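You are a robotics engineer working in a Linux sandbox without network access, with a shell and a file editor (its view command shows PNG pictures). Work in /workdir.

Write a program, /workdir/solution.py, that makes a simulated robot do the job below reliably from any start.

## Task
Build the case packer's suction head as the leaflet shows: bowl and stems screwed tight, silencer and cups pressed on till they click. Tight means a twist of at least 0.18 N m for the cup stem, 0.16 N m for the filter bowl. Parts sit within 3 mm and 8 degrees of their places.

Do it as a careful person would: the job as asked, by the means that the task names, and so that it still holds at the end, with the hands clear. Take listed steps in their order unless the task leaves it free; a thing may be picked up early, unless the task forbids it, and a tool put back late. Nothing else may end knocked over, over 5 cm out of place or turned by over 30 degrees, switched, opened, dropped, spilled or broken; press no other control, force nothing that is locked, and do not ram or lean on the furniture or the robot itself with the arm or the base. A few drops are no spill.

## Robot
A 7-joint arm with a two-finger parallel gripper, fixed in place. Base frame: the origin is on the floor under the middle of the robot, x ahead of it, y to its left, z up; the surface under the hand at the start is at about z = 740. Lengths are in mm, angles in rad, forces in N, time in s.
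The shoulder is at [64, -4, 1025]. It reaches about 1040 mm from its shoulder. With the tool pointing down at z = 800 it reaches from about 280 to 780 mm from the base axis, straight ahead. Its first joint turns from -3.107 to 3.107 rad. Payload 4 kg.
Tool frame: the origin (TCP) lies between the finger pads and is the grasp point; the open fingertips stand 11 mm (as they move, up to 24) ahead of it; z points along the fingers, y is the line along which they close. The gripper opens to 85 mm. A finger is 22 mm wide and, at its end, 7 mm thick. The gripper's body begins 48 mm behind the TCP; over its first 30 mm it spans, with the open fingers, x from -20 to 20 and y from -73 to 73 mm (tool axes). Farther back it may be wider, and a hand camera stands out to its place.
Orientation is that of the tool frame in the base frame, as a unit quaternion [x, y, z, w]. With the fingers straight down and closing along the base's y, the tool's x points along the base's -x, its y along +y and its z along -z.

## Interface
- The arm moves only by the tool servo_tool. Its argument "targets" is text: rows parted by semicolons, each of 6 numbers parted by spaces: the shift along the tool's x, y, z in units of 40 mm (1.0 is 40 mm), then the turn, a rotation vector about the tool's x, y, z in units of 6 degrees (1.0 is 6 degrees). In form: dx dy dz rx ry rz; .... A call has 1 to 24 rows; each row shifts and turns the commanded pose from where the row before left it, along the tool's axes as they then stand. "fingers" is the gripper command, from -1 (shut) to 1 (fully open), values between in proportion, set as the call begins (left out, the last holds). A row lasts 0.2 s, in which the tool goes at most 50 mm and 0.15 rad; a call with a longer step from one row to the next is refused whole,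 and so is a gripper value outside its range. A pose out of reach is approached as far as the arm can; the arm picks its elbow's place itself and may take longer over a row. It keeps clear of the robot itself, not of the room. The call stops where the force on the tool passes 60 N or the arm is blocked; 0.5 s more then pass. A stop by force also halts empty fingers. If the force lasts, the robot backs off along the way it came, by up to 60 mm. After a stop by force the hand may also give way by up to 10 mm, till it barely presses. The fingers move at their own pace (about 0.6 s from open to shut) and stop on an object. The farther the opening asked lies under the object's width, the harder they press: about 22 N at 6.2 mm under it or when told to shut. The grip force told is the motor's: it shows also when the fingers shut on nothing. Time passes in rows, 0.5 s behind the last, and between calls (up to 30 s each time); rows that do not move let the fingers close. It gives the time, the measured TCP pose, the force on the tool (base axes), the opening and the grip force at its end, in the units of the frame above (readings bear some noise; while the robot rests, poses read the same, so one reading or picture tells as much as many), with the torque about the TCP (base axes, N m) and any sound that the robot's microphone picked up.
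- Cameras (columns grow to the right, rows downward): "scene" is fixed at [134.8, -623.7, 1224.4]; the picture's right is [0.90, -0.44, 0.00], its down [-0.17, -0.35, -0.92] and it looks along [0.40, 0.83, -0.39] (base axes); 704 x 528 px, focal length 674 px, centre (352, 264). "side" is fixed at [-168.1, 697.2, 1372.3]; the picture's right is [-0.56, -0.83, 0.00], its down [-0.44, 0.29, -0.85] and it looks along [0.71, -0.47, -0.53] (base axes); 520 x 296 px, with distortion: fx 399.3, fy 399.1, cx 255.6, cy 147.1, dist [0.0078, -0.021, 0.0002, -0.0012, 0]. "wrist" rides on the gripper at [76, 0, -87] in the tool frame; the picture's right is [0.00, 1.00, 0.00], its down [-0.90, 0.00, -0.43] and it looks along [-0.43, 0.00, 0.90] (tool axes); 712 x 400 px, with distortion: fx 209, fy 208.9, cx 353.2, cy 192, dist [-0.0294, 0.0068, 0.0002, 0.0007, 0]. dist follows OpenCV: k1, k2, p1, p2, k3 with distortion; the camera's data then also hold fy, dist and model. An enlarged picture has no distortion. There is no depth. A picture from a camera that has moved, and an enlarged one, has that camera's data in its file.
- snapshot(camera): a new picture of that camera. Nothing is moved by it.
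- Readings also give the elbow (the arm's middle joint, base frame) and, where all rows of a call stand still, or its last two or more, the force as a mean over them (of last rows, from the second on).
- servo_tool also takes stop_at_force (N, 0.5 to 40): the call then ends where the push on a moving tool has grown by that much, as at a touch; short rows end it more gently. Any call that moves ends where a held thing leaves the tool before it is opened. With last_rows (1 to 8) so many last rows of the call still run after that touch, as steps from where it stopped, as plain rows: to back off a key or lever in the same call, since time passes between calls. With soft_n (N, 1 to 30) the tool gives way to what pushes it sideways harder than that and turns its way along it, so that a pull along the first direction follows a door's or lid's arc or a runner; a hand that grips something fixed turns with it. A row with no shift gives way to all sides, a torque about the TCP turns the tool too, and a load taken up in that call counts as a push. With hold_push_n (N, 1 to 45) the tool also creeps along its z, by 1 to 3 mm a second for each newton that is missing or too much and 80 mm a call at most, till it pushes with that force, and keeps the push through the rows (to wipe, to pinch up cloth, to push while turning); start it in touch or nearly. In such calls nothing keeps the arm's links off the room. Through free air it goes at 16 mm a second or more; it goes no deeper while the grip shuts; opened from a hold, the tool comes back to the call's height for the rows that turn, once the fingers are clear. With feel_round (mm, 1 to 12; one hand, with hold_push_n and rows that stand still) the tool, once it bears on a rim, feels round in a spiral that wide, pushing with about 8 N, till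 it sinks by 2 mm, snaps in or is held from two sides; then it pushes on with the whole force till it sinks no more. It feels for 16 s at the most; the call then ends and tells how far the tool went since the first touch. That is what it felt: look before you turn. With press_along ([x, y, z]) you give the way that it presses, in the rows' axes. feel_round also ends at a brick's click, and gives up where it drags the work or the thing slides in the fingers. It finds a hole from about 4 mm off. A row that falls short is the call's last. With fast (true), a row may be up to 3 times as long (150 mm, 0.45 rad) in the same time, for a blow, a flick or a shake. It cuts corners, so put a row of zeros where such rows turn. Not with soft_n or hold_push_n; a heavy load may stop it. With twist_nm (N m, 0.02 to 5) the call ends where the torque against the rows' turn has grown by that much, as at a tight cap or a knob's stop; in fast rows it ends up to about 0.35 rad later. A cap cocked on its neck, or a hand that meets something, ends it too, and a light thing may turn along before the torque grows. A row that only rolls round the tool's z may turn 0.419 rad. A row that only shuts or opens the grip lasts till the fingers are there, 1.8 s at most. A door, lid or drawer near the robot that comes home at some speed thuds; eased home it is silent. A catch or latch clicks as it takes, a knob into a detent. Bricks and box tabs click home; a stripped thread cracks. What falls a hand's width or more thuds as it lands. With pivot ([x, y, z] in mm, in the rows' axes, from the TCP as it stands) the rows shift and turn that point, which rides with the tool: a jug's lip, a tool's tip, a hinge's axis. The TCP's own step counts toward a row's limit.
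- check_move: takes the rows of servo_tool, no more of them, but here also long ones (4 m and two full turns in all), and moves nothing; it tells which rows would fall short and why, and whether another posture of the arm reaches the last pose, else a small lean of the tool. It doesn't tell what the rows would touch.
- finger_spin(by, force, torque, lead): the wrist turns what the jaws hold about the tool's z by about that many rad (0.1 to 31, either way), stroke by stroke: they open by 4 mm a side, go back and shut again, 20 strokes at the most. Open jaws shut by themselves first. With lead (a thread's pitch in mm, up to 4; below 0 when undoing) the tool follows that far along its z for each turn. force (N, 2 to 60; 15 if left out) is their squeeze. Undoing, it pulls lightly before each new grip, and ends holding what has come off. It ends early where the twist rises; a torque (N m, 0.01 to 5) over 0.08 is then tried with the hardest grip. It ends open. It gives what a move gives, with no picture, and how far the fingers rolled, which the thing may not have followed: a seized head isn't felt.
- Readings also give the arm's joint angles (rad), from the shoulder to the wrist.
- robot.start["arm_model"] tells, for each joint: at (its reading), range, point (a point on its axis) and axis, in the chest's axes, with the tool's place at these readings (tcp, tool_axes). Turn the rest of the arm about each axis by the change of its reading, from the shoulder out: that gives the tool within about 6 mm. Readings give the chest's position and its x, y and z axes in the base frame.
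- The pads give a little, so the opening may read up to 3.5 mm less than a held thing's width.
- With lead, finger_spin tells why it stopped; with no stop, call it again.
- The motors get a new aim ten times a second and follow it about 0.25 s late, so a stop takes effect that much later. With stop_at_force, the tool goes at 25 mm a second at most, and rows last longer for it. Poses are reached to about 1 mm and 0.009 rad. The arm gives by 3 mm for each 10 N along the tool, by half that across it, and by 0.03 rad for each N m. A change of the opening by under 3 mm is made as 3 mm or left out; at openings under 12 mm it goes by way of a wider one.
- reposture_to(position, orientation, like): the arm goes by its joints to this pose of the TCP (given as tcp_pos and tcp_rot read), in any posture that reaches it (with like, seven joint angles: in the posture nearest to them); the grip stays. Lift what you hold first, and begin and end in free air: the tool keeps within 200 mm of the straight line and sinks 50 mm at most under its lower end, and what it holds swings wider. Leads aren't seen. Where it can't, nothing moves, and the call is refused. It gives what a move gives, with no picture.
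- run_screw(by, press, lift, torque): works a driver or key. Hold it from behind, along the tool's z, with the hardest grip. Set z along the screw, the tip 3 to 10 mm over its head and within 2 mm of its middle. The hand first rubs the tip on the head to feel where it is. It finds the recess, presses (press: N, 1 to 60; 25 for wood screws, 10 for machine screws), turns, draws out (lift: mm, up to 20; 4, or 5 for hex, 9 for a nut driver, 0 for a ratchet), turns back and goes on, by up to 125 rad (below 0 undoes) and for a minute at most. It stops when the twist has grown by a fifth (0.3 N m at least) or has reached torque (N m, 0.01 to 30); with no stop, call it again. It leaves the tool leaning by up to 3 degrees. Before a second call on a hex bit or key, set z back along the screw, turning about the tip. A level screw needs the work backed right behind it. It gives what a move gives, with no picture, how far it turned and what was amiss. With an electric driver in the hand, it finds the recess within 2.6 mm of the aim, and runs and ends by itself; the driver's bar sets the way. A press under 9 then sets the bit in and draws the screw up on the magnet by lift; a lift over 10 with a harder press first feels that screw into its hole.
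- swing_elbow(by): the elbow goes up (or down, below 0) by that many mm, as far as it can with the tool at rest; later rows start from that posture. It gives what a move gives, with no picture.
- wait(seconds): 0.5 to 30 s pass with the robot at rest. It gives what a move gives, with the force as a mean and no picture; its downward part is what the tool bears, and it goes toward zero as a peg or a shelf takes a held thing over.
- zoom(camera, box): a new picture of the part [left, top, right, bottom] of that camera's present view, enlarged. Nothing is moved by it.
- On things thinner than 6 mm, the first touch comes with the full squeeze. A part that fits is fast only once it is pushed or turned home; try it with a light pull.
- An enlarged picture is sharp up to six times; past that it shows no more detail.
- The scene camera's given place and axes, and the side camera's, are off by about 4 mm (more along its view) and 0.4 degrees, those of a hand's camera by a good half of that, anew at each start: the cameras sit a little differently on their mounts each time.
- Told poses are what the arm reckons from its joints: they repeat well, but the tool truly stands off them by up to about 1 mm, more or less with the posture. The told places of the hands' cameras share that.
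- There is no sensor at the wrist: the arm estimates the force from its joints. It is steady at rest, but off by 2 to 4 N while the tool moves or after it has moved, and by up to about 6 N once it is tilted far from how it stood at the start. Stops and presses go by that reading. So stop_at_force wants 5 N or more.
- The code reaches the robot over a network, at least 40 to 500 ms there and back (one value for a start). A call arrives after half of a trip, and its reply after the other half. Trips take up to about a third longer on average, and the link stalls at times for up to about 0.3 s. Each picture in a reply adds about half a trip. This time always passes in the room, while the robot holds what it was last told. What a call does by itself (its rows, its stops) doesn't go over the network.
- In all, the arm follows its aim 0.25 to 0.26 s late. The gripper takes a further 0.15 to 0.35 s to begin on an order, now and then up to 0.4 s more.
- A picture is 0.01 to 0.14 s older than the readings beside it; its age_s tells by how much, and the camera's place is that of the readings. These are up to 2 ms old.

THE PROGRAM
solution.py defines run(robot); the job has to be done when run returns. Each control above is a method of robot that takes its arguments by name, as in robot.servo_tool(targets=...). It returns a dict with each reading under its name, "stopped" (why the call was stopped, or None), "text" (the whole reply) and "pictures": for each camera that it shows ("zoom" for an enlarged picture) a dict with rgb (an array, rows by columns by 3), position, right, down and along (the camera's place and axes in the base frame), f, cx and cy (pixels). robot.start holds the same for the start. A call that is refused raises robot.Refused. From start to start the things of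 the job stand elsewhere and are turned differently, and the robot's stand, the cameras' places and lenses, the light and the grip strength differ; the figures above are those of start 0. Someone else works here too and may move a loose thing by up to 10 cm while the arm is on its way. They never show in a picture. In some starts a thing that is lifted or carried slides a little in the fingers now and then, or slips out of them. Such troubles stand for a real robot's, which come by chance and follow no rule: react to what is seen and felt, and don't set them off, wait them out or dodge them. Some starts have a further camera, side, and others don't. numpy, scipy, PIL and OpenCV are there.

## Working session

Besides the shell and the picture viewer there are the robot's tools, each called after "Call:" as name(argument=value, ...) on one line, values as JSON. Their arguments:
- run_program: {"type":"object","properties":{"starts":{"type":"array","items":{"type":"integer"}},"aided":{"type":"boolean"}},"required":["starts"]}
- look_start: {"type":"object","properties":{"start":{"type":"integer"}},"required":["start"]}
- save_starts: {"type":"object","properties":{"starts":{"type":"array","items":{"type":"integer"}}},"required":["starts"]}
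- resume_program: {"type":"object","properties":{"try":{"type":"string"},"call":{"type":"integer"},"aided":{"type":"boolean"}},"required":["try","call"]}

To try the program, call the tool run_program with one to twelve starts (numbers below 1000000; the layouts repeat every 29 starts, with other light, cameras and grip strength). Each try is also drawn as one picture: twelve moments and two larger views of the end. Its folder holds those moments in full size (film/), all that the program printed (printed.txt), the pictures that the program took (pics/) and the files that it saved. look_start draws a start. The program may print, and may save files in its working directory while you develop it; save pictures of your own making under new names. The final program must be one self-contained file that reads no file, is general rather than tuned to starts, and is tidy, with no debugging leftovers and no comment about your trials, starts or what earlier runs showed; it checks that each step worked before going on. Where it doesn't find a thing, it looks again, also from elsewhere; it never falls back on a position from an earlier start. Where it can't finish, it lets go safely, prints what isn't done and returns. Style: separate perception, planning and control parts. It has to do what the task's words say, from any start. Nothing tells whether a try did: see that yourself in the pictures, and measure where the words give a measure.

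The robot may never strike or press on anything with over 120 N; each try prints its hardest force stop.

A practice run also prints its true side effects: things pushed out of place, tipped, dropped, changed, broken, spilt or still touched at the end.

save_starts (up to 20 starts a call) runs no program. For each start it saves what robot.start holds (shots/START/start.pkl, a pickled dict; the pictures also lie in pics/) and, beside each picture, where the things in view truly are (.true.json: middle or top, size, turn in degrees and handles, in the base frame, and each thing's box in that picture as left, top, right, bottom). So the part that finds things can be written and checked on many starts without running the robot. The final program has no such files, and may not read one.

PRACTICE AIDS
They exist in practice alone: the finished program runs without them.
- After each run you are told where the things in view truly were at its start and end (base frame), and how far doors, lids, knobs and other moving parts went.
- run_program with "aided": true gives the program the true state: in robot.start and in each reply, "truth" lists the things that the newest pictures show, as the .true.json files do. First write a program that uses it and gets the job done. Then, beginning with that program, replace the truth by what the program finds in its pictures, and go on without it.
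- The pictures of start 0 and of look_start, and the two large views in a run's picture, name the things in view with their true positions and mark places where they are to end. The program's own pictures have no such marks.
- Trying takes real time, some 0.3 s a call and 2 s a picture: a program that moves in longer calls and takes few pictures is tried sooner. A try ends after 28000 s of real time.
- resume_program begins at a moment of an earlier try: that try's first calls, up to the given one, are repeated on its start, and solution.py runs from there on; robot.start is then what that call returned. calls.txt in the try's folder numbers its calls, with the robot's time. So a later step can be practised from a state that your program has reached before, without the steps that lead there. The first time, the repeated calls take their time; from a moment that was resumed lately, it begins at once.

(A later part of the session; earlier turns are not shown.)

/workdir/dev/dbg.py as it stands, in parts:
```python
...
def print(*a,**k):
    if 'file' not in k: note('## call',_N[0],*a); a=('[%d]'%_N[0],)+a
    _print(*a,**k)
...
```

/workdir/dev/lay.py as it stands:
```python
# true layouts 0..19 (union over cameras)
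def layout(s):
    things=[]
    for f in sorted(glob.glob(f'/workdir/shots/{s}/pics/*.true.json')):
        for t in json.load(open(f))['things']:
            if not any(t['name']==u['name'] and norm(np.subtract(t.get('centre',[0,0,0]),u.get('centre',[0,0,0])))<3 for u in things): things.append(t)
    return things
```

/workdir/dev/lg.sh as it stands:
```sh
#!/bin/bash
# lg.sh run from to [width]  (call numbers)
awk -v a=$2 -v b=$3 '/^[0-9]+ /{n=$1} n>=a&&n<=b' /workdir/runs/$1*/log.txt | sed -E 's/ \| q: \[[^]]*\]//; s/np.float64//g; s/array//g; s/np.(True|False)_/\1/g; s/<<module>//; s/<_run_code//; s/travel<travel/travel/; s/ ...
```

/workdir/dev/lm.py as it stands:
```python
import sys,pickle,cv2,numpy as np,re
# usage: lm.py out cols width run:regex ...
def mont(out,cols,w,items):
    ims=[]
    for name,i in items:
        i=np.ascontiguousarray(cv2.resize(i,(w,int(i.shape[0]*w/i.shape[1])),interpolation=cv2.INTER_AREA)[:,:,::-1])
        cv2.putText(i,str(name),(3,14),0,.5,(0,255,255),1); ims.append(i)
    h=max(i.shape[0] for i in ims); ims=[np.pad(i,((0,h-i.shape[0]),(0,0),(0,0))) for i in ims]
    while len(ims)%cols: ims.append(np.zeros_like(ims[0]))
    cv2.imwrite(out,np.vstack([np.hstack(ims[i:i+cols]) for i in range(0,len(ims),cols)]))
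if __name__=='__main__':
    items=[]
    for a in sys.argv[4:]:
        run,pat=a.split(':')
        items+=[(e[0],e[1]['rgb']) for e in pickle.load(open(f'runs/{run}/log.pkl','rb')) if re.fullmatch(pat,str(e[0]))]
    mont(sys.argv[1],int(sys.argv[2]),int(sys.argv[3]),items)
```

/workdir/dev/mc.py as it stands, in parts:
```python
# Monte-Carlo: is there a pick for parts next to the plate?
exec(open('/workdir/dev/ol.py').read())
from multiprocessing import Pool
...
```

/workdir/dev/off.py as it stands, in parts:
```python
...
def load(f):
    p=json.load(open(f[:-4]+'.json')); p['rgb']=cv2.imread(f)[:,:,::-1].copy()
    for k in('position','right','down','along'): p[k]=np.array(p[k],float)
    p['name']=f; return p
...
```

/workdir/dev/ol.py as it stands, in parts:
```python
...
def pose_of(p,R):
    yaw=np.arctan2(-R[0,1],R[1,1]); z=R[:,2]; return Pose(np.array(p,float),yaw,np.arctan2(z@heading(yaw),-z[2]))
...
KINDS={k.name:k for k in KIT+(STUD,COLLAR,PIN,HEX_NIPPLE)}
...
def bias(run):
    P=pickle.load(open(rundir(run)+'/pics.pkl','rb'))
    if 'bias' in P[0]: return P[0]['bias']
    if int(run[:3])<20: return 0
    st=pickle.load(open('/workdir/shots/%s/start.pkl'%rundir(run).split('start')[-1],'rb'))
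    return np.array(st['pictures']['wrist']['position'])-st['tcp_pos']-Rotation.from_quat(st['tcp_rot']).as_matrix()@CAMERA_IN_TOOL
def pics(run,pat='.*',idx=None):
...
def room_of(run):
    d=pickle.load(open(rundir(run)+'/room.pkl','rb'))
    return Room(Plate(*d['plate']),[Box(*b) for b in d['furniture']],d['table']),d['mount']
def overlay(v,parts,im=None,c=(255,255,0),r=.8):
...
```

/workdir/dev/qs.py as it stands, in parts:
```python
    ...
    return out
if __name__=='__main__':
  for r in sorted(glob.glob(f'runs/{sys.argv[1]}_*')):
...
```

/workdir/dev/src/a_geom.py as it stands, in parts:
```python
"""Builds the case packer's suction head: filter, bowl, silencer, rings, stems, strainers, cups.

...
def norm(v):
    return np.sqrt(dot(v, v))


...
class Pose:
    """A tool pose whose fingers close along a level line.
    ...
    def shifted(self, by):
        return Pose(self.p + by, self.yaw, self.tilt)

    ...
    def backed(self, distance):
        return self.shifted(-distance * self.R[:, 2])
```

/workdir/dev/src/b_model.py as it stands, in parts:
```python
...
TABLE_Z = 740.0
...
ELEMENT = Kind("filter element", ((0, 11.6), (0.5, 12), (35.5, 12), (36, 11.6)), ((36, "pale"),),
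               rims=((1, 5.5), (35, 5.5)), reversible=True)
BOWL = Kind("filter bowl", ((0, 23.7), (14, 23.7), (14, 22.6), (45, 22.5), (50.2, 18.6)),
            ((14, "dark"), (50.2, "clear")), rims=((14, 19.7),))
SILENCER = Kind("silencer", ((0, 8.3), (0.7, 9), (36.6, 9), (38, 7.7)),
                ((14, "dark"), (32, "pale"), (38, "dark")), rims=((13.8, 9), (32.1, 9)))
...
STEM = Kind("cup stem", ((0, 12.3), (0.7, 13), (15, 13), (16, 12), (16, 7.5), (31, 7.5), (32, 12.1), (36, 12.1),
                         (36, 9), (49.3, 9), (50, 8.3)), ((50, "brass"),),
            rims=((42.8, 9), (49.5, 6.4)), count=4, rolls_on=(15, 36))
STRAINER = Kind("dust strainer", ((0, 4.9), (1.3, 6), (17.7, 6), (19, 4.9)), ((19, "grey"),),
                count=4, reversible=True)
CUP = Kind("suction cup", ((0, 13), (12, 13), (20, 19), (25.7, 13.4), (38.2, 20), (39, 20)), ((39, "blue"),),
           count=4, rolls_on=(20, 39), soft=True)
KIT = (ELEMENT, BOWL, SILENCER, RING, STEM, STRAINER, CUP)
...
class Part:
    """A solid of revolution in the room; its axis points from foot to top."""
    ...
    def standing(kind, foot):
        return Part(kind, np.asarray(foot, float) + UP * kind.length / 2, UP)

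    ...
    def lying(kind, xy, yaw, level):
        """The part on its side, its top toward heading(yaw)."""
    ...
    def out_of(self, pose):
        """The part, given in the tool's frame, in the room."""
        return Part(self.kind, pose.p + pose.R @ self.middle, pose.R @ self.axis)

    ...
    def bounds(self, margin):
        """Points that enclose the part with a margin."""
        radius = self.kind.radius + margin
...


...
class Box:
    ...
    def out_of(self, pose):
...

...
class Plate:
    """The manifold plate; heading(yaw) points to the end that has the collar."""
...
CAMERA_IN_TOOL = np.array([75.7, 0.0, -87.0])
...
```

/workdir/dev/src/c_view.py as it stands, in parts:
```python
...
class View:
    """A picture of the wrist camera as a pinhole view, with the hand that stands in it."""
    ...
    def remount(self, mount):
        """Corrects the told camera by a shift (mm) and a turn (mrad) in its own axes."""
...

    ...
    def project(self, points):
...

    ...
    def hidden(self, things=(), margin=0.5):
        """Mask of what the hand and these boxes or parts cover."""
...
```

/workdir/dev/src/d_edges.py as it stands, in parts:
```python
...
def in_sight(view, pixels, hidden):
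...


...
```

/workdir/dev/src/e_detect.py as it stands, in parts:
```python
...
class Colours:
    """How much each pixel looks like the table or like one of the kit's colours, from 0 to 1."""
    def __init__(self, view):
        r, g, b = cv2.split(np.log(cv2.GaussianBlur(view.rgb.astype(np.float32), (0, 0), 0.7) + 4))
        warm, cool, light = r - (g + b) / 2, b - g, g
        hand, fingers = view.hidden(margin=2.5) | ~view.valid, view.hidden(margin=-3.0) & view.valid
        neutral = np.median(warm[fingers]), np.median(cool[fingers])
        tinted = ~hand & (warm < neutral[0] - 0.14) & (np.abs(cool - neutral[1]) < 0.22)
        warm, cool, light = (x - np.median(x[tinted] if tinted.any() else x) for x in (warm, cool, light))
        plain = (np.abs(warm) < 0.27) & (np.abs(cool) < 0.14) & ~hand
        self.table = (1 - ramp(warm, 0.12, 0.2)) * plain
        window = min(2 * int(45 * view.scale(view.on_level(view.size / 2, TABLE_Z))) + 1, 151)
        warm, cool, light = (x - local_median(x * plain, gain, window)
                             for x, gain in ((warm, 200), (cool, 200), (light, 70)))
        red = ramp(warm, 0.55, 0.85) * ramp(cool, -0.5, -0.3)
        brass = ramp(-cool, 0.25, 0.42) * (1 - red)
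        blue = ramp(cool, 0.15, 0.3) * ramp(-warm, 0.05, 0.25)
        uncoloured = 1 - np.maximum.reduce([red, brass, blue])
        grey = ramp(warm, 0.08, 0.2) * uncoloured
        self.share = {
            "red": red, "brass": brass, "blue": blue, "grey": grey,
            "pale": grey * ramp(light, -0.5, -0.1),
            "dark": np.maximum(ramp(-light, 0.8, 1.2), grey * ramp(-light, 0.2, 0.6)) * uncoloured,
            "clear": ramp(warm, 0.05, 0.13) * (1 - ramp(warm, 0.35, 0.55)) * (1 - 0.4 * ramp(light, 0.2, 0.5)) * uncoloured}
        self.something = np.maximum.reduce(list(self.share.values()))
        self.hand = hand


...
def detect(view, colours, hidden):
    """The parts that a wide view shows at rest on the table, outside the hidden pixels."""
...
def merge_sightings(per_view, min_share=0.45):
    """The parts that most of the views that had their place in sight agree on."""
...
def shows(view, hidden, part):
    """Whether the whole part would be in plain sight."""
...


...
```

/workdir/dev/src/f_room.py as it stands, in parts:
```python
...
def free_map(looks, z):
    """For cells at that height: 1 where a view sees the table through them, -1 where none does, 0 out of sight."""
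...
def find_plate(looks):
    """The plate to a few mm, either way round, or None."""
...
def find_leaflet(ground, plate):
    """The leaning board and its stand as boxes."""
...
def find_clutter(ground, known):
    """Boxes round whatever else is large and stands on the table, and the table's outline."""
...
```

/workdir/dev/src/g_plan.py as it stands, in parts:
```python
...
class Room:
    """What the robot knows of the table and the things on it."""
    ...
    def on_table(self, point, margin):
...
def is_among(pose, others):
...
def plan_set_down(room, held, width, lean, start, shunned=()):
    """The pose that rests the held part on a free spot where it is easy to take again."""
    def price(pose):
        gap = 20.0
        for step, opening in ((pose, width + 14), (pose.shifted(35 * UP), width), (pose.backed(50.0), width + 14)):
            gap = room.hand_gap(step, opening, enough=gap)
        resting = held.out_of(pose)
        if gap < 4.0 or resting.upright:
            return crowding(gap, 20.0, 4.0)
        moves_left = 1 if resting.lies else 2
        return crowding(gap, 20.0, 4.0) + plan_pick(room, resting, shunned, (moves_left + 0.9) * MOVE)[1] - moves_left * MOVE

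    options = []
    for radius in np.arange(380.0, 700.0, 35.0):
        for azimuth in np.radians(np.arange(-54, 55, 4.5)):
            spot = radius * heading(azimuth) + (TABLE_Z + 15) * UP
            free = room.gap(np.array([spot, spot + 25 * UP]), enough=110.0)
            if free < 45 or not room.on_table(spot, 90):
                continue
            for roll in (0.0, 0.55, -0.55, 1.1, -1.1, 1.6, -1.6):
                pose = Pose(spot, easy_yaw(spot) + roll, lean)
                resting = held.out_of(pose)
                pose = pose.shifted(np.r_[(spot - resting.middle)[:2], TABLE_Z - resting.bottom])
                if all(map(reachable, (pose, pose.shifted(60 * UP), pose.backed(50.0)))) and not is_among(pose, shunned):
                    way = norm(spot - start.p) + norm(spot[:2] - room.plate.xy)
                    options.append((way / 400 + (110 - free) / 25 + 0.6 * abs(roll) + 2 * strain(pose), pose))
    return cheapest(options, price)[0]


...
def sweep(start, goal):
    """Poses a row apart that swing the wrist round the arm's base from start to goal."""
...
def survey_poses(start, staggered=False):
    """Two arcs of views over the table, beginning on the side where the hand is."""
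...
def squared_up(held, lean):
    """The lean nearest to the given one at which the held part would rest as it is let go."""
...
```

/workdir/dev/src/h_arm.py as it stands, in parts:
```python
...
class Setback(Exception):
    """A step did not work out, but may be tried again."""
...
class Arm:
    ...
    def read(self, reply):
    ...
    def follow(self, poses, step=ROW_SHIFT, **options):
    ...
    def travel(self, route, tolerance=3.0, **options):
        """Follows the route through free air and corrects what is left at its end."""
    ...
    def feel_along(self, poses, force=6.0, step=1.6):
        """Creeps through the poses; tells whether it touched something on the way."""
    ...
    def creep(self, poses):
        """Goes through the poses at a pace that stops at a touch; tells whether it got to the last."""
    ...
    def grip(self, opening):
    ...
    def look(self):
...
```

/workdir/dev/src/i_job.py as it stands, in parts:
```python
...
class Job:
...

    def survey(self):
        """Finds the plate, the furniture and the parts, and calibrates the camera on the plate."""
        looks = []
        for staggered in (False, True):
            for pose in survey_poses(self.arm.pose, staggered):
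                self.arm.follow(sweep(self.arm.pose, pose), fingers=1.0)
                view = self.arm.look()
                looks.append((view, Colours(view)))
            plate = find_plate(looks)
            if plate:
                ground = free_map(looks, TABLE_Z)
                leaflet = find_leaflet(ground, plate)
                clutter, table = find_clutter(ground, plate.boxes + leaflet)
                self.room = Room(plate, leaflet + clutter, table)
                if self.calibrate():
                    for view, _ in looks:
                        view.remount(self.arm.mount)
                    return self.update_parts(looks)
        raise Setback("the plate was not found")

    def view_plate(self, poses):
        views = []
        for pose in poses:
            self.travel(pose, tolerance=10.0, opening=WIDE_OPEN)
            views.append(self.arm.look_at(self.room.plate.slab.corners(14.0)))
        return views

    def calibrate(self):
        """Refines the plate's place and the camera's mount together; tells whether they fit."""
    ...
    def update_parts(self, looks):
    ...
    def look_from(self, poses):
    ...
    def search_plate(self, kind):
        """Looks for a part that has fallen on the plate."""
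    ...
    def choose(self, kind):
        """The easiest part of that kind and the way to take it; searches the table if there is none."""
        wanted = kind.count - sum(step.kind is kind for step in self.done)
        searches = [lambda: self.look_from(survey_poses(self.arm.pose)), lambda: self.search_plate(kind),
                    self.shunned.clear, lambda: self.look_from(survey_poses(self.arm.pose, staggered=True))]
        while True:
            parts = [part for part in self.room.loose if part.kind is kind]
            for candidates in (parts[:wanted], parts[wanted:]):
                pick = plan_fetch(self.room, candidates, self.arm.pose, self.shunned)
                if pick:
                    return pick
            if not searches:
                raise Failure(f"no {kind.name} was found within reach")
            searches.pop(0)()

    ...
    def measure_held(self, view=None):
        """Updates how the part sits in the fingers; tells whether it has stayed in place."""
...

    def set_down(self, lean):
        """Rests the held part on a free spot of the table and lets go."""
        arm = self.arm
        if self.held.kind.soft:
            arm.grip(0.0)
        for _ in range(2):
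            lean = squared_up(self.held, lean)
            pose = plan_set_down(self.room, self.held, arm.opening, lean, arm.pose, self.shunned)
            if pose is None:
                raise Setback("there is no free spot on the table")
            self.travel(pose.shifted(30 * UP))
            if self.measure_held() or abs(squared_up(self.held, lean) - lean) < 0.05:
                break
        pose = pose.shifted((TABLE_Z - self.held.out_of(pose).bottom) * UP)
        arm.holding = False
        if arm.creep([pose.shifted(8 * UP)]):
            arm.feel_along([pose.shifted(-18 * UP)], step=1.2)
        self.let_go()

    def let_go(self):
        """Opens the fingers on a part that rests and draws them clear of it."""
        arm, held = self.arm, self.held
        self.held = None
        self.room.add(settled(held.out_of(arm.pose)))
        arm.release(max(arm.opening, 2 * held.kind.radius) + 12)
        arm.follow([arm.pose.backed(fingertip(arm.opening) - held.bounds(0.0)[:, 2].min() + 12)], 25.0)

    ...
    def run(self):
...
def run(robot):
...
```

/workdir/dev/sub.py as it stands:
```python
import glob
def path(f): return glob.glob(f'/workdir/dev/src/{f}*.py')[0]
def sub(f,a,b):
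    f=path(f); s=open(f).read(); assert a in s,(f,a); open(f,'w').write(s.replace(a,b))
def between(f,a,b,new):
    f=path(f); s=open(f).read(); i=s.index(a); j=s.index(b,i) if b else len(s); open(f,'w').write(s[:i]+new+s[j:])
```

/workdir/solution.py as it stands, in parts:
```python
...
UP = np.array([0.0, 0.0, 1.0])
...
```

View /tmp/m.png

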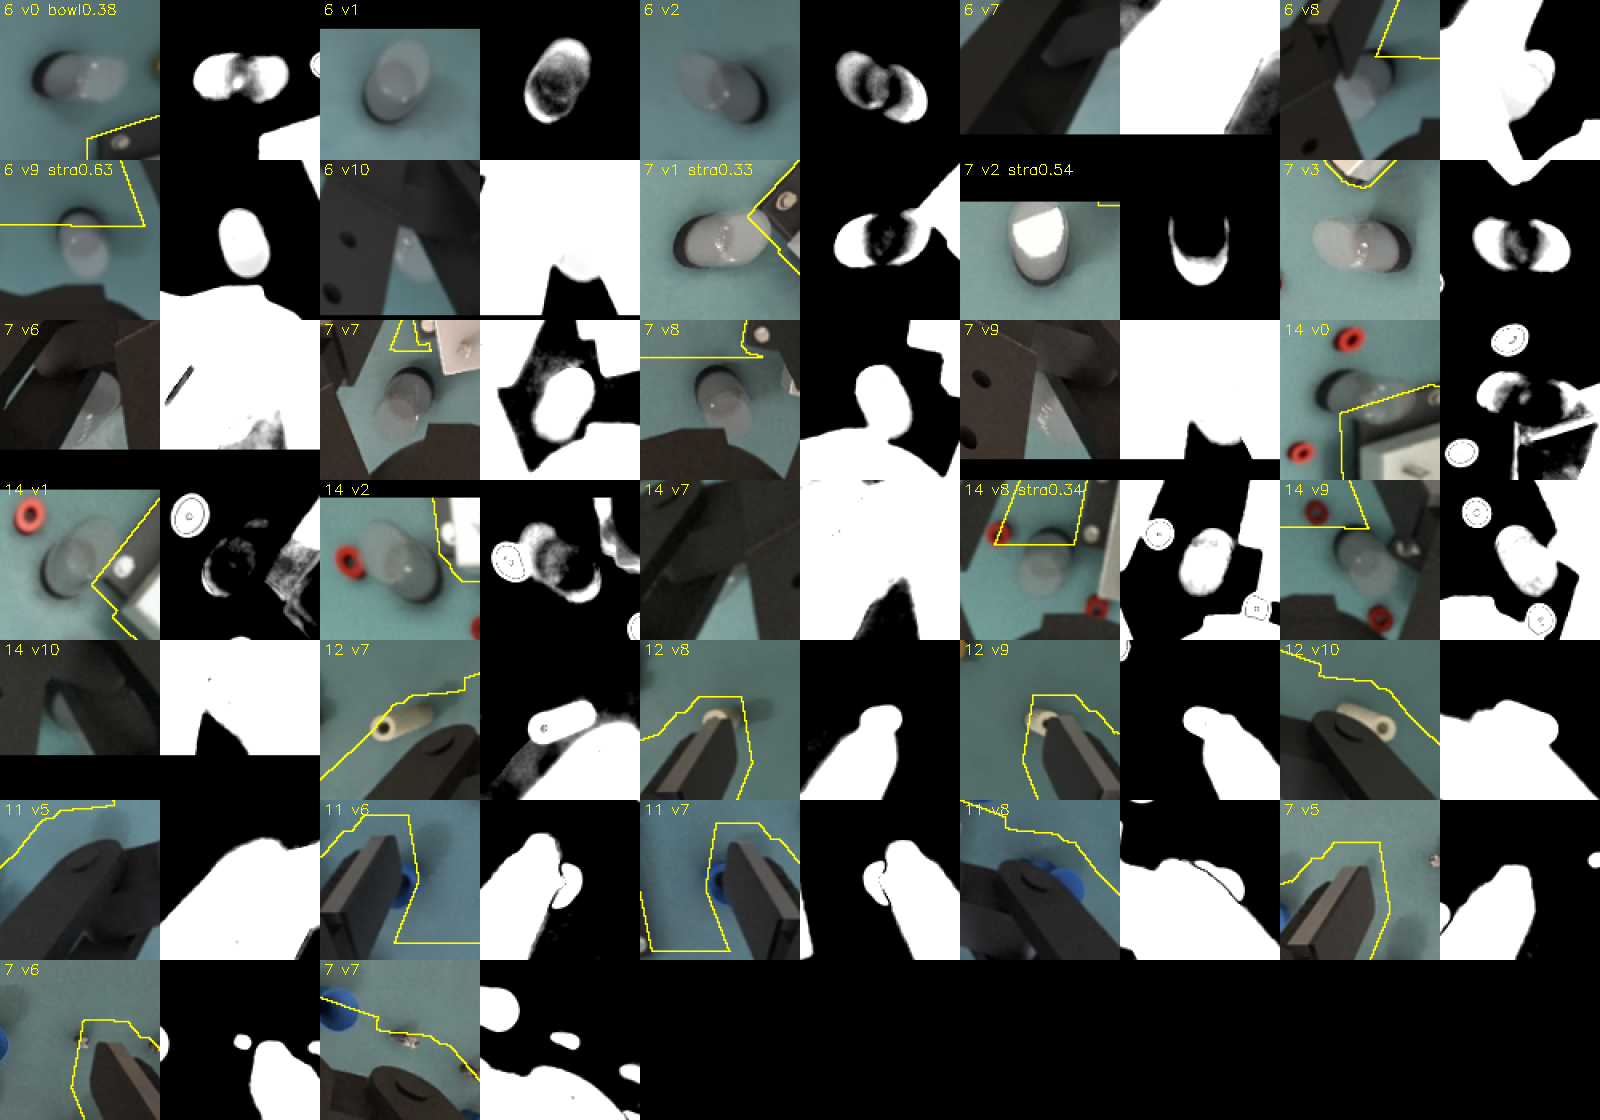

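```bash
cd /workdir; cat > dev/ev.py <<'E'
# per-view detection statistics on the first survey pass
exec(open('/workdir/dev/ol.py').read()); exec(open('/workdir/dev/lay.py').read())
import collections
from multiprocessing import Pool
def truth(run):
    s=int(run.split('start')[1]); T=[(KINDS[t['name']],np.array(t['centre'][:2])) for t in layout(s%29) if t['name'] in KINDS]
    L=open(f'/workdir/runs/{run}/log.txt').read()
    for k,n in ((BOWL,'bowl'),(SILENCER,'silencer')):
        m=re.search(r'choose %s \[([^\]]*)\]'%n,L)
        if not any(t[0] is k for t in T): T.append((k,np.array([float(x) for x in m[1].split()[:2]])))
    return T
def one(run):
    d=pickle.load(open(f'/workdir/runs/{run}/room.pkl','rb')); room=Room(Plate(*d['plate']),[Box(*b) for b in d['furniture']],d['table'])
    T=truth(run); C=collections.Counter(); looks=[]
    for e in pickle.load(open(f'/workdir/runs/{run}/pics.pkl','rb')):
        if 'survey' not in e['name'] or 'view_plate' in e['name']: continue
        p=dict(e['pic']); p['rgb']=cv2.imdecode(p['rgb'],1); p['position']=np.array(p['position'])-e['bias']
        v=View(p,pose_of(e['p'],e['R']),e['w'],d['mount']); c=Colours(v); hidden=c.hand|v.hidden(room.fixed,3.5)
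        f=[s for s in detect(v,c,hidden) if room.on_table(s.part.middle,10)]; looks.append((v,hidden,f))
        for k,xy in T:
            part=Part.lying(k,xy,0.,740) if k in(STEM,SILENCER) else Part.standing(k,(*xy,740))
            if shows(v,hidden,part):
                C[k.name,'n']+=1; C[k.name,'ok']+=any(s.part.kind is k and norm(s.part.middle[:2]-xy)<8 for s in f)
        for s in f:
            if s.part.kind in(BOWL,ELEMENT,SILENCER,STRAINER) and not any(k is s.part.kind and norm(s.part.middle[:2]-xy)<12 for k,xy in T): C[s.part.kind.name,'false']+=1
    P=merge_sightings(looks)
    miss=[(k.name.split()[-1],xy) for k,xy in T if not any(p.kind is k and norm(p.middle[:2]-xy)<8 for p in P)]
    extra=[(p.kind.name.split()[-1],p.middle[:2].round()) for p in P if not any(p.kind is k and norm(p.middle[:2]-xy)<12 for k,xy in T)]
    return run,C,miss,extra,len(T)
if __name__=='__main__':
    if len(sys.argv)>2: exec(open('/workdir/dev/src/e_detect.py').read().replace(*sys.argv[2:4]).replace(*(sys.argv[4:6] or ['@@@','@@@'])))
    R=Pool(2).map(one,[r[5:] for r in sorted(glob.glob('runs/%s_*'%sys.argv[1]))],1)
    C=sum((r[1] for r in R),collections.Counter())
    print('; '.join('%s %d/%d f%d'%(k.name.split()[-1],C[k.name,'ok'],C[k.name,'n'],C[k.name,'false']) for k in KIT))
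    for r in R:
        if r[2] or r[3]: print('  ',r[0][9:],'T',r[4],'miss',*[f'{a}{b}' for a,b in r[2]],'| extra',*[f'{a}{b}' for a,b in r[3]])
E
time python3 dev/ev.py 024; python3 dev/ev.py 024 "int(45 *" "int(75 *"; python3 dev/ev.py 024 "int(45 *" "int(110 *" | head -1
```

```text
element 27/30 f3; bowl 20/25 f0; silencer 33/33 f0; ring 136/137 f0; stem 103/106 f0; strainer 105/114 f17; cup 85/92 f0
   10 T 18 miss | extra cup[707. -93.]
   11 T 18 miss cup[ 615. -221.] | extra cup[ 700. -131.]
   12 T 18 miss element[652. 244.] | extra cup[ 440. -220.]
   13 T 18 miss | extra cup[ 501. -314.] element[958. 384.]
   14 T 18 miss stem[639. 249.] bowl[538. 166.] | extra strainer[695.  44.] strainer[629. 264.]
   15 T 18 miss | extra cup[ 712. -357.] strainer[466. 108.]
   16 T 18 miss strainer[ 522. -447.] ring[648. 237.] | extra cup[ 443. -578.]
   17 T 18 miss | extra cup[ 722. -282.]
   6 T 18 miss bowl[516. 223.] | extra cup[ 427. -239.] strainer[526. 229.]
   7 T 18 miss strainer[ 535. -435.] bowl[552.  10.] | extra strainer[ 745. -168.] strainer[933. 440.] strainer[536.  14.] strainer[948. 465.] element[939. 418.]
   8 T 18 miss strainer[ 510. -316.] cup[ 636. -201.] | extra strainer[939. 381.] strainer[697. 167.] strainer[726.   1.]
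   9 T 18 miss | extra cup[ 479. -474.]
element 27/30 f5; bowl 25/25 f0; silencer 33/33 f0; ring 136/137 f0; stem 102/106 f0; strainer 104/114 f15; cup 85/92 f0
   10 T 18 miss | extra cup[707. -93.]
   11 T 18 miss cup[ 615. -221.] | extra cup[ 700. -130.]
   12 T 18 miss element[652. 244.] | extra cup[ 440. -220.]
   13 T 18 miss | extra cup[ 501. -314.] element[959. 385.] strainer[945. 408.]
   14 T 18 miss stem[639. 249.] | extra strainer[695.  44.] strainer[629. 264.]
   15 T 18 miss | extra cup[ 712. -357.] strainer[466. 108.]
   16 T 18 miss strainer[ 522. -447.] ring[648. 237.] | extra cup[ 443. -578.]
   17 T 18 miss | extra cup[ 722. -282.] strainer[1041.   41.]
   6 T 18 miss | extra cup[ 427. -239.]
   7 T 18 miss strainer[ 535. -435.] | extra strainer[ 745. -168.] element[940. 428.]
   8 T 18 miss strainer[ 510. -316.] cup[ 636. -201.] | extra strainer[943. 447.] element[952. 418.] strainer[699. 168.] strainer[726.   1.]
   9 T 18 miss | extra cup[ 479. -474.]
element 27/30 f6; bowl 25/25 f1; silencer 33/33 f0; ring 136/137 f0; stem 102/106 f0; strainer 104/114 f14; cup 85/92 f0
real	0m33.619s
user	0m59.439s
sys	0m5.058s
```

```bash
cd /workdir; cat > /tmp/p.py <<'E'
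exec(open('/workdir/dev/sub.py').read())
sub('e','window = min(2 * int(45 * view','window = min(2 * int(75 * view')
between('i','    def survey(self):','    def view_plate','''    def survey(self):
        """Finds the plate, the furniture and the parts, and calibrates the camera on the plate."""
        looks = self.overview(staggered=False)
        for staggered in (True, False):
            looks += self.overview(staggered)
            plate = find_plate(looks)
            if plate:
                ground = free_map(looks, TABLE_Z)
                leaflet = find_leaflet(ground, plate)
                clutter, table = find_clutter(ground, plate.boxes + leaflet)
                self.room = Room(plate, leaflet + clutter, table)
                if self.calibrate():
                    for view, _ in looks:
                        view.remount(self.arm.mount)
                    return self.update_parts(looks)
        raise Setback("the plate was not found")

    def overview(self, staggered):
        """Wide views from high over the table."""
        looks = []
        for pose in survey_poses(self.arm.pose, staggered):
            self.arm.follow(sweep(self.arm.pose, pose), fingers=1.0)
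            view = self.arm.look()
            looks.append((view, Colours(view)))
        return looks

''')
sub('i','''        searches = [lambda: self.look_from(survey_poses(self.arm.pose)), lambda: self.search_plate(kind),
                    self.shunned.clear, lambda: self.look_from(survey_poses(self.arm.pose, staggered=True))]''','''        searches = [lambda: self.look_from(survey_poses(self.arm.pose, staggered=True)), self.shunned.clear,
                    lambda: self.search_plate(kind), lambda: self.look_from(survey_poses(self.arm.pose))]''')
E
python3 /tmp/p.py; cat > /tmp/a.py <<'E'
exec(open('/workdir/dev/ol.py').read())
v0=pics('024_start9',idx=[0])[0]; cam=v0.pose.R.T@v0.told[1]
hid=v0.hidden(margin=2.5)|~v0.valid
ims=[]
for sets in ((False,),(True,),(False,True)):
    X,Y=np.arange(200,1000,10.),np.arange(-800,800,10.); N=np.zeros((len(X),len(Y)))
    G=np.stack([*np.meshgrid(X,Y,indexing='ij'),np.zeros((len(X),len(Y)))],-1)
    b=Part.standing(CUP,(0,0,740)).bounds(0.)
    for st in sets:
        for pose in survey_poses(Pose(np.array([300,300,1000.]),0),st):
            v=copy(v0); v.pose=pose; v.origin=pose.p+pose.R@CAMERA_IN_TOOL; v.axes=pose.R@cam
            ok=in_sight(v,v.project(G[:,:,None]+b).reshape(len(X),-1,2),hid).reshape(len(X),len(Y),-1).all(-1)
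            off=G+(0,0,760)-v.origin
            N+=ok&(norm(off[...,:2])<np.minimum(-1.25*off[...,2],430))
    im=cv2.applyColorMap((np.minimum(N,5)*51).astype('u1'),cv2.COLORMAP_VIRIDIS)[::-1,::-1,::-1].copy(); im[N[::-1,::-1]==0]=(255,0,0)
    ims.append((str(sets),cv2.resize(im,None,fx=4,fy=4,interpolation=0)))
mont('/tmp/m.png',2,640,ims)
E
python3 /tmp/a.py
```

```text
(no output)
```

View /tmp/m.png

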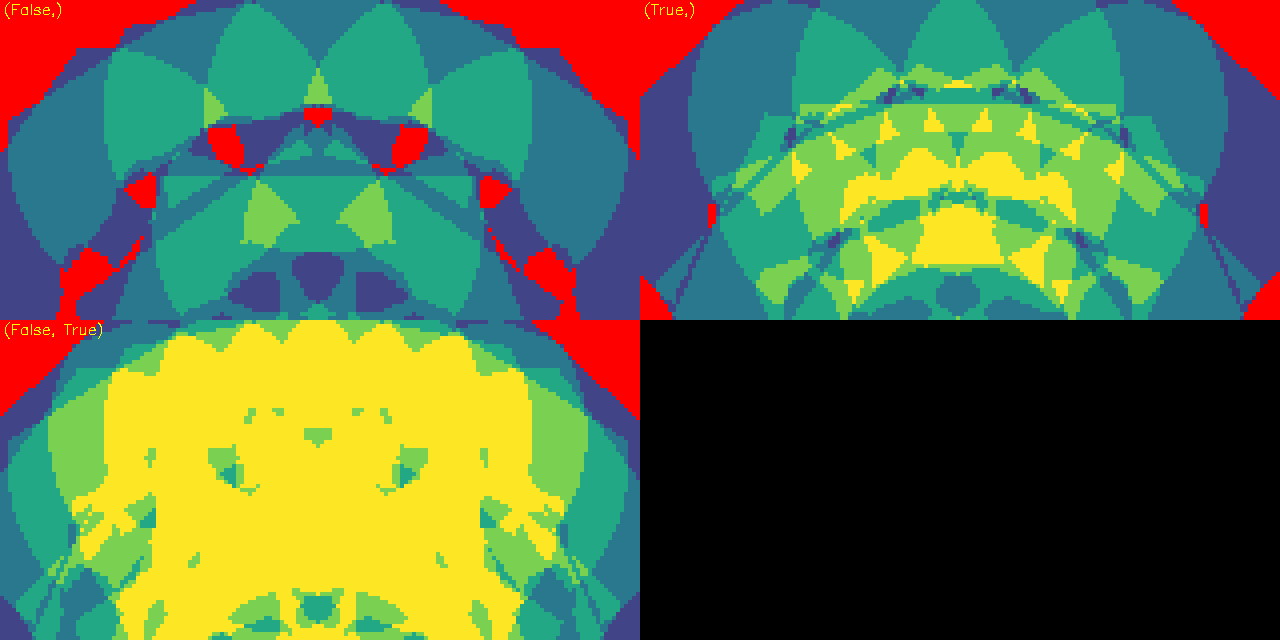

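```bash
cd /workdir; cat > /tmp/p.py <<'E'
exec(open('/workdir/dev/sub.py').read())
between('i','    def set_down(self, lean):','    def let_go','''    def hover(self, lean):
        """Brings the held part over a free spot of the table; returns the pose that rests it there."""
        arm = self.arm
        for _ in range(2):
            lean = squared_up(self.held, lean)
            pose = plan_set_down(self.room, self.held, arm.opening, lean, arm.pose, self.shunned)
            if pose is None:
                raise Setback("there is no free spot on the table")
            self.travel(pose.shifted(30 * UP))
            if self.measure_held() or abs(squared_up(self.held, lean) - lean) < 0.05:
                break
        return pose.shifted((TABLE_Z - self.held.out_of(pose).bottom) * UP)

    def set_down(self, lean):
        """Rests the held part on the table and lets go; tries a second spot if it meets something early."""
        arm = self.arm
        if self.held.kind.soft:
            arm.grip(0.0)
        for last_try in (False, True):
            pose = self.hover(lean)
            arm.holding = False
            if arm.creep([pose.shifted(8 * UP)]):
                arm.feel_along([pose.shifted(-18 * UP)], step=1.2)
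            elif not last_try and arm.grips:
                self.shunned.append(pose)
                arm.holding = True
                arm.follow([pose.shifted(60 * UP)], 25.0)
                continue
            return self.let_go()

''')
sub('g','''            if free < 45 or not room.on_table(spot, 90):
                continue''','''            if free < 45 or not room.on_table(spot, 90) or any(norm((spot - bad.p)[:2]) < 90 for bad in shunned):
                continue''')
sub('g','''                if all(map(reachable, (pose, pose.shifted(60 * UP), pose.backed(50.0)))) and not is_among(pose, shunned):''','''                if all(map(reachable, (pose, pose.shifted(60 * UP), pose.backed(50.0)))):''')
E
python3 /tmp/p.py; dev/lg.sh 024_start10 384 501 170 | grep -v "^ fit" | awk '/DONE cup/{c++} {print}' | grep -a "nudge\|examine \|lower foot\|DONE\|snap\|site_offset\|##" | head -70
```

```text
## call 387 Setback: the part slipped in the fingers.
 site_offset [0.58 0.69 0. ]
 lower foot 50.8
 examine None
411 servo travel<nudge {'fingers': 0.98 'n': 14} 1295.0 | [638.9 187.0 940.5] | F: [-0.6 -0.5 -0.3] | w: 84.4 | g: 0.0
412 servo creep<nudge {saf: 8.0 'n': 12} 1298.1 | [639.5 189.0 880.7] | F: [-1.6 -1.2 1.4] | w: 84.4 | g: 0.1
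413 servo grip<nudge {'fingers': -0.02 'n': 1} 1300.1 | [639.3 189.4 881.0] | F: [-0.3 0.4 0.9] | w: 42.2 | g: 0.2
414 wait wait<nudge {'seconds': 0.5} 1301.3 | [639.3 189.4 881.2] | F: [-0.3 0.4 0.8] | w: 42.2 | g: 0.1
415 servo grip<nudge {'fingers': 0.41 'n': 1} 1302.6 | [639.3 189.3 881.1] | F: [-0.3 0.4 0.9] | w: 60.0 | g: 0.1
416 servo nudge<revisit {'n': 3} 1304.0 | [639.9 187.2 940.7] | F: [-0.9 -1.0 -0.7] | w: 60.0 | g: 0.0
 nudge True
 examine rise 1.6
420 servo press<click {'hold_push_n': 12.0 'soft_n': 2.0 'n': 8} 1311.5 | [638.1 187.8 879.6] | F: [-1.4 -1.5 11.2] | w: 39.1 | g: 34.0 | heard: snap
 examine rise 0.1
 work_through DONE cup (88.0 -43.0) t=1314 real=1147
 site_offset [1.89 0.2 0. ]
 lower foot 50.5
 examine None
439 servo travel<nudge {'fingers': 0.98 'n': 13} 1347.1 | [554.0 12.1 940.6] | F: [-2.3 0.0 -0.4] | w: 84.7 | g: 0.2
440 servo creep<nudge {saf: 8.0 'n': 13} 1350.4 | [554.3 11.7 880.4] | F: [-0.7 -1.3 1.1] | w: 84.7 | g: 0.2
441 servo grip<nudge {'fingers': -0.02 'n': 1} 1352.0 | [554.2 12.0 880.8] | F: [0.4 1.1 0.9] | w: 41.4 | g: 0.0
442 wait wait<nudge {'seconds': 0.5} 1353.2 | [554.2 12.1 880.7] | F: [0.4 1.2 0.9] | w: 41.4 | g: 0.1
443 servo grip<nudge {'fingers': 0.41 'n': 1} 1354.5 | [554.2 12.1 880.8] | F: [0.4 1.0 0.8] | w: 59.7 | g: 0.0
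444 servo nudge<revisit {'n': 3} 1355.8 | [553.8 12.6 941.1] | F: [0.2 0.8 -0.8] | w: 59.7 | g: 0.0
 nudge True
 examine None
446 servo travel<nudge {'fingers': 0.98 'n': 13} 1359.5 | [554.1 11.4 940.4] | F: [-1.2 -0.1 0.6] | w: 84.7 | g: 0.1
447 servo creep<nudge {saf: 8.0 'n': 12} 1362.7 | [554.0 11.6 879.9] | F: [-0.3 -1.0 0.2] | w: 84.7 | g: 0.0
448 servo grip<nudge {'fingers': -0.02 'n': 1} 1364.6 | [553.9 11.6 880.3] | F: [-0.4 -1.0 0.2] | w: 41.4 | g: 0.1
449 wait wait<nudge {'seconds': 0.5} 1365.9 | [553.9 11.6 880.3] | F: [-0.5 -1.0 0.2] | w: 41.4 | g: 0.1
450 servo grip<nudge {'fingers': 0.41 'n': 1} 1367.2 | [553.9 11.6 880.3] | F: [-0.4 -1.1 0.2] | w: 60.8 | g: 0.0
451 servo nudge<revisit {'n': 3} 1368.5 | [553.8 12.2 941.7] | F: [-0.3 -2.1 -0.6] | w: 60.8 | g: 0.0
 nudge True
 examine None
453 servo travel<nudge {'fingers': 0.98 'n': 14} 1372.5 | [554.2 11.9 941.2] | F: [-1.8 0.2 0.6] | w: 84.7 | g: 0.2
454 servo creep<nudge {saf: 8.0 'n': 13} 1375.8 | [554.1 12.2 879.9] | F: [-0.8 -0.8 0.6] | w: 84.7 | g: 0.0
455 servo grip<nudge {'fingers': -0.02 'n': 1} 1377.8 | [554.0 12.1 880.4] | F: [-0.9 -0.8 0.7] | w: 41.4 | g: 0.1
456 wait wait<nudge {'seconds': 0.5} 1379.0 | [554.0 12.1 880.4] | F: [-0.8 -0.8 0.7] | w: 41.4 | g: 0.1
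457 servo grip<nudge {'fingers': 0.41 'n': 1} 1380.5 | [554.0 12.1 880.4] | F: [-0.8 -0.8 0.7] | w: 59.7 | g: 0.1
458 servo nudge<revisit {'n': 3} 1381.8 | [554.3 11.7 941.8] | F: [-0.9 -1.5 0.9] | w: 59.7 | g: 0.2
 nudge True
 examine rise 1.5
462 servo press<click {'hold_push_n': 12.0 'soft_n': 2.0 'n': 8} 1389.6 | [552.2 11.2 878.0] | F: [-4.0 -2.0 15.3] | w: 38.4 | g: 33.0 | heard: snap
 examine rise 0.3
 work_through DONE cup (-88.0 43.0) t=1393 real=1207
 site_offset [1.14 0.49 0. ]
 lower foot 45.7
 examine rise 2.3
496 servo press<click {'hold_push_n': 12.0 'soft_n': 2.0 'n': 8} 1449.2 | [638.4 11.8 879.6] | F: [-3.2 -1.6 10.7] | w: 39.1 | g: 33.5 | heard: snap
 examine rise 1.0
 work_through DONE cup (-88.0 -43.0) t=1452 real=1263
## call 501 The head is built.
```

```bash
cd /workdir; for s in 7 11; do grep -a "spin<screw\|DONE cup stem\|DONE filter bowl" runs/024_start$s/log.txt | sed -E 's/\{.*\} //; s/\| F:.*\| w:/w/; s/ \| q: \[[^]]*\]//; s/<[a-z_<]+//' | cut -c1-200; done
```

```text
123 finge spin 294.8 | [645.3, -121.7, 826.5] w 67.2 | g: 0.0 | fingers rolled: 15.708 | strokes: 6
124 finge spin 332.5 | [645.2, -122.1, 826.4] w 66.9 | g: 0.2 | fingers rolled: 3.142 | strokes: 4 | stopped: the twist at the wrist rose to the torque asked for
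   work_through DONE filter bowl (28.0, 0.0) t=336 real=409 (282.9s)
255 finge spin 618.0 | [602.1, -62.4, 828.5] w 40.5 | g: 0.0 | fingers rolled: 16.057 | strokes: 6
256 finge spin 679.3 | [602.0, -62.1, 828.0] w 39.6 | g: 0.0 | fingers rolled: 12.566 | strokes: 5
257 finge spin 746.3 | [601.9, -62.2, 828.7] w 38.7 | g: 0.2 | fingers rolled: 4.59 | strokes: 7 | stopped: the twist at the wrist rose to the torque asked for
   work_through DONE cup stem (88.0, 43.0) t=750 real=797 (198.8s)
284 finge spin 854.6 | [688.0, -62.2, 828.8] w 39.3 | g: 0.1 | fingers rolled: 16.057 | strokes: 6
285 finge spin 915.6 | [688.5, -62.2, 827.6] w 39.9 | g: 0.0 | fingers rolled: 12.566 | strokes: 5
286 finge spin 977.0 | [687.5, -62.3, 827.9] w 39.3 | g: 0.1 | fingers rolled: 5.655 | strokes: 7
287 finge spin 1045.2 | [688.5, -62.1, 827.7] w 39.3 | g: 0.0 | fingers rolled: 13.09 | strokes: 5
288 finge spin 1067.1 | [688.3, -62.1, 828.2] w 39.6 | g: 0.0 | fingers rolled: 0.297 | strokes: 2 | stopped: the twist at the wrist rose to the torque asked for
   work_through DONE cup stem (88.0, -43.0) t=1071 real=1030 (232.1s)
327 finge spin 1195.0 | [602.1, -238.5, 828.2] w 39.3 | g: 0.0 | fingers rolled: 15.882 | strokes: 6
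328 finge spin 1264.7 | [602.1, -238.4, 827.4] w 40.5 | g: 0.1 | fingers rolled: 11.414 | strokes: 6
329 finge spin 1332.8 | [603.8, -239.2, 827.4] w 39.3 | g: 0.0 | fingers rolled: 13.614 | strokes: 5
330 finge spin 1409.3 | [601.8, -238.7, 828.2] w 39.9 | g: 0.0 | fingers rolled: 7.54 | strokes: 9 | stopped: the twist at the wrist rose to the torque asked for
   work_through DONE cup stem (-88.0, 43.0) t=1414 real=1293 (263.2s)
369 finge spin 1545.6 | [688.4, -238.0, 828.6] w 38.4 | g: 0.2 | fingers rolled: 15.359 | strokes: 6
370 finge spin 1607.1 | [686.9, -237.7, 826.7] w 38.4 | g: 0.1 | fingers rolled: 12.741 | strokes: 5
371 finge spin 1631.6 | [687.8, -238.1, 826.0] w 39.6 | g: 0.1 | fingers rolled: 0.908 | strokes: 2 | stopped: the twist at the wrist rose to the torque asked for
   work_through DONE cup stem (-88.0, -43.0) t=1635 real=1467 (174.6s)
68 finge spin 180.3 | [594.6, 28.1, 826.6] w 64.8 | g: 0.0 | fingers rolled: 16.057 | strokes: 6
69 finge spin 207.3 | [595.1, 27.1, 826.0] w 64.8 | g: 0.1 | fingers rolled: 2.496 | strokes: 3 | stopped: the twist at the wrist rose to the torque asked for
   work_through DONE filter bowl (28.0, 0.0) t=212 real=246 (141.4s)
221 finge spin 518.1 | [552.6, 88.2, 828.9] w 39.3 | g: 0.0 | fingers rolled: 15.882 | strokes: 6
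222 finge spin 583.9 | [552.2, 87.5, 827.3] w 40.5 | g: 0.1 | fingers rolled: 10.612 | strokes: 6
223 finge spin 633.0 | [552.2, 88.0, 828.5] w 39.6 | g: 0.1 | fingers rolled: 4.241 | strokes: 7 | stopped: the twist at the wrist rose to the torque asked for
   work_through DONE cup stem (88.0, 43.0) t=638 real=661 (201.1s)
259 finge spin 782.3 | [637.8, 88.3, 828.4] w 39.3 | g: 0.1 | fingers rolled: 15.882 | strokes: 6
260 finge spin 851.9 | [637.8, 87.8, 827.2] w 39.3 | g: 0.1 | fingers rolled: 11.519 | strokes: 6
261 finge spin 923.8 | [638.0, 88.8, 827.6] w 38.1 | g: 0.1 | fingers rolled: 6.894 | strokes: 9 | stopped: the twist at the wrist rose to the torque asked for
   work_through DONE cup stem (88.0, -43.0) t=928 real=872 (211.2s)
295 finge spin 1049.3 | [552.3, -88.3, 829.9] w 40.0 | g: 0.0 | fingers rolled: 16.057 | strokes: 6
296 finge spin 1109.7 | [551.8, -87.9, 829.4] w 39.3 | g: 0.1 | fingers rolled: 12.566 | strokes: 5
297 finge spin 1154.9 | [552.0, -87.8, 830.1] w 39.3 | g: 0.0 | fingers rolled: 1.833 | strokes: 5 | stopped: the twist at the wrist rose to the torque asked for
   work_through DONE cup stem (-88.0, 43.0) t=1159 real=1045 (172.3s)
336 finge spin 1279.9 | [638.0, -87.9, 828.4] w 39.3 | g: 0.1 | fingers rolled: 15.882 | strokes: 6
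337 finge spin 1348.7 | [637.5, -88.3, 827.9] w 39.3 | g: 0.0 | fingers rolled: 11.519 | strokes: 6
338 finge spin 1418.4 | [637.7, -88.9, 829.3] w 38.4 | g: 0.1 | fingers rolled: 5.393 | strokes: 9
339 finge spin 1479.5 | [638.0, -87.4, 829.1] w 40.0 | g: 0.1 | fingers rolled: 11.17 | strokes: 5
340 finge spin 1515.8 | [638.5, -87.9, 830.2] w 39.6 | g: 0.1 | fingers rolled: 1.78 | strokes: 4 | stopped: the twist at the wrist rose to the torque asked for
   work_through DONE cup stem (-88.0, -43.0) t=1519 real=1312 (267.7s)
```

```bash
cd /workdir; cat dev/x2.py; cat dev/mkstate.py; for r in runs/024_start*; do echo "$r $(grep -a 'grip<grasp' $r/log.txt | grep -a 'w: 2[56]\.' | grep -aoE 'g: [0-9.]+' | head -3 | tr '\n' ' ')"; done; ls runs | head -30 | tr '\n' ' '; grep -a -i "torq\|deg" runs/019*/printed.txt | head -40
```

```text
def experiment(job):
    arm=job.arm
    def tz(): return arm.reply['wrist_torque'][2]
    def yaw():
        r=arm.call('zoom',camera='wrist',box=[256,150,456,262])
        p=arm.pose.p
        return [(t['yaw'],t['centre'][2]) for t in r.get('truth',[]) if norm(np.array(t['centre'][:2])-p[:2])<8 and ('stem' in t['name'] or 'bowl' in t['name'])]
    print('q',arm.reply['joint angles'],yaw())
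    q=arm.reply['joint angles'][6]
    def roll(a,n=1,**k): return arm.run_rows([np.r_[0,0,0,0,0,a/n]]*n,**k)
    roll(q-0.8,20)
    print('q',arm.reply['joint angles'],tz())
    out=[]
    for i in range(4): roll(.04); out.append(tz())
    for i in range(4): roll(-.04); out.append(tz())
    for i in range(4): roll(.04); out.append(tz())
    print('free',out)
    arm.grip(0); y0=arm.pose.yaw; print('grip',tz(),arm.reply['grasp_force'],yaw())
    for sgn,n in ((1,14),(-1,22)):
        out=[]
        for i in range(n):
            roll(.035*sgn); out.append('%.0f:%.2f:%s'%(np.degrees(wrap(arm.pose.yaw-y0)),tz(),(yaw() or [['']])[0][0] if i%2==0 else ''))
        print(' '.join(out),arm.sounds)
# mkstate.py run ndone -> dev/state.py (embedded room for resumed experiments)
import sys,pickle,glob,numpy as np
d=pickle.load(open(sorted(glob.glob(f'/workdir/runs/{sys.argv[1]}*'))[0]+'/room.pkl','rb'))
L=lambda a:np.asarray(a).tolist()
open('/workdir/dev/state.py','w').write(f'''
def restore(job):
    job.arm.mount=np.array({L(d['mount'])})
    job.room=Room(Plate(np.array({L(d['plate'][0])}),{float(d['plate'][1])}),[Box(*map(np.array,b)) for b in {[[L(x) for x in b] for b in d['furniture']]}],np.array({L(d['table'])},np.float32))
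    job.done=list(STEPS[:{sys.argv[2]}]); job.room.mounted=[job.seated(s) for s in job.done]
''')
runs/024_start10 g: 33.7 g: 33.8 g: 34.1 
runs/024_start11 g: 21.3 g: 22.0 g: 21.9 
runs/024_start12 g: 31.5 g: 32.4 g: 31.7 
runs/024_start13 g: 44.1 g: 43.9 g: 43.8 
runs/024_start14 g: 36.6 g: 36.9 g: 36.8 
runs/024_start15 g: 31.8 g: 32.2 g: 31.5 
runs/024_start16 g: 43.4 g: 43.7 g: 44.2 
runs/024_start17 g: 38.9 g: 39.1 g: 38.8 
runs/024_start6 g: 31.7 g: 32.1 g: 31.7 
runs/024_start7 g: 21.0 g: 20.9 g: 21.3 
runs/024_start8 
runs/024_start9 g: 42.0 g: 41.9 g: 41.7 
002_start0 003_start0 004_start0 005_start0 006_start0 007_start0 008_start0 009_start0 010_start0 011_start0 012_start1 012_start3 012_start5 012_start7 013_start0 013_start1 014_start0 014_start1 015_start0 015_start3 016_start0 016_start1 016_start2 016_start3 017_start3 018_start3 019_start3 020_start4 020_start5 020_start6 
```

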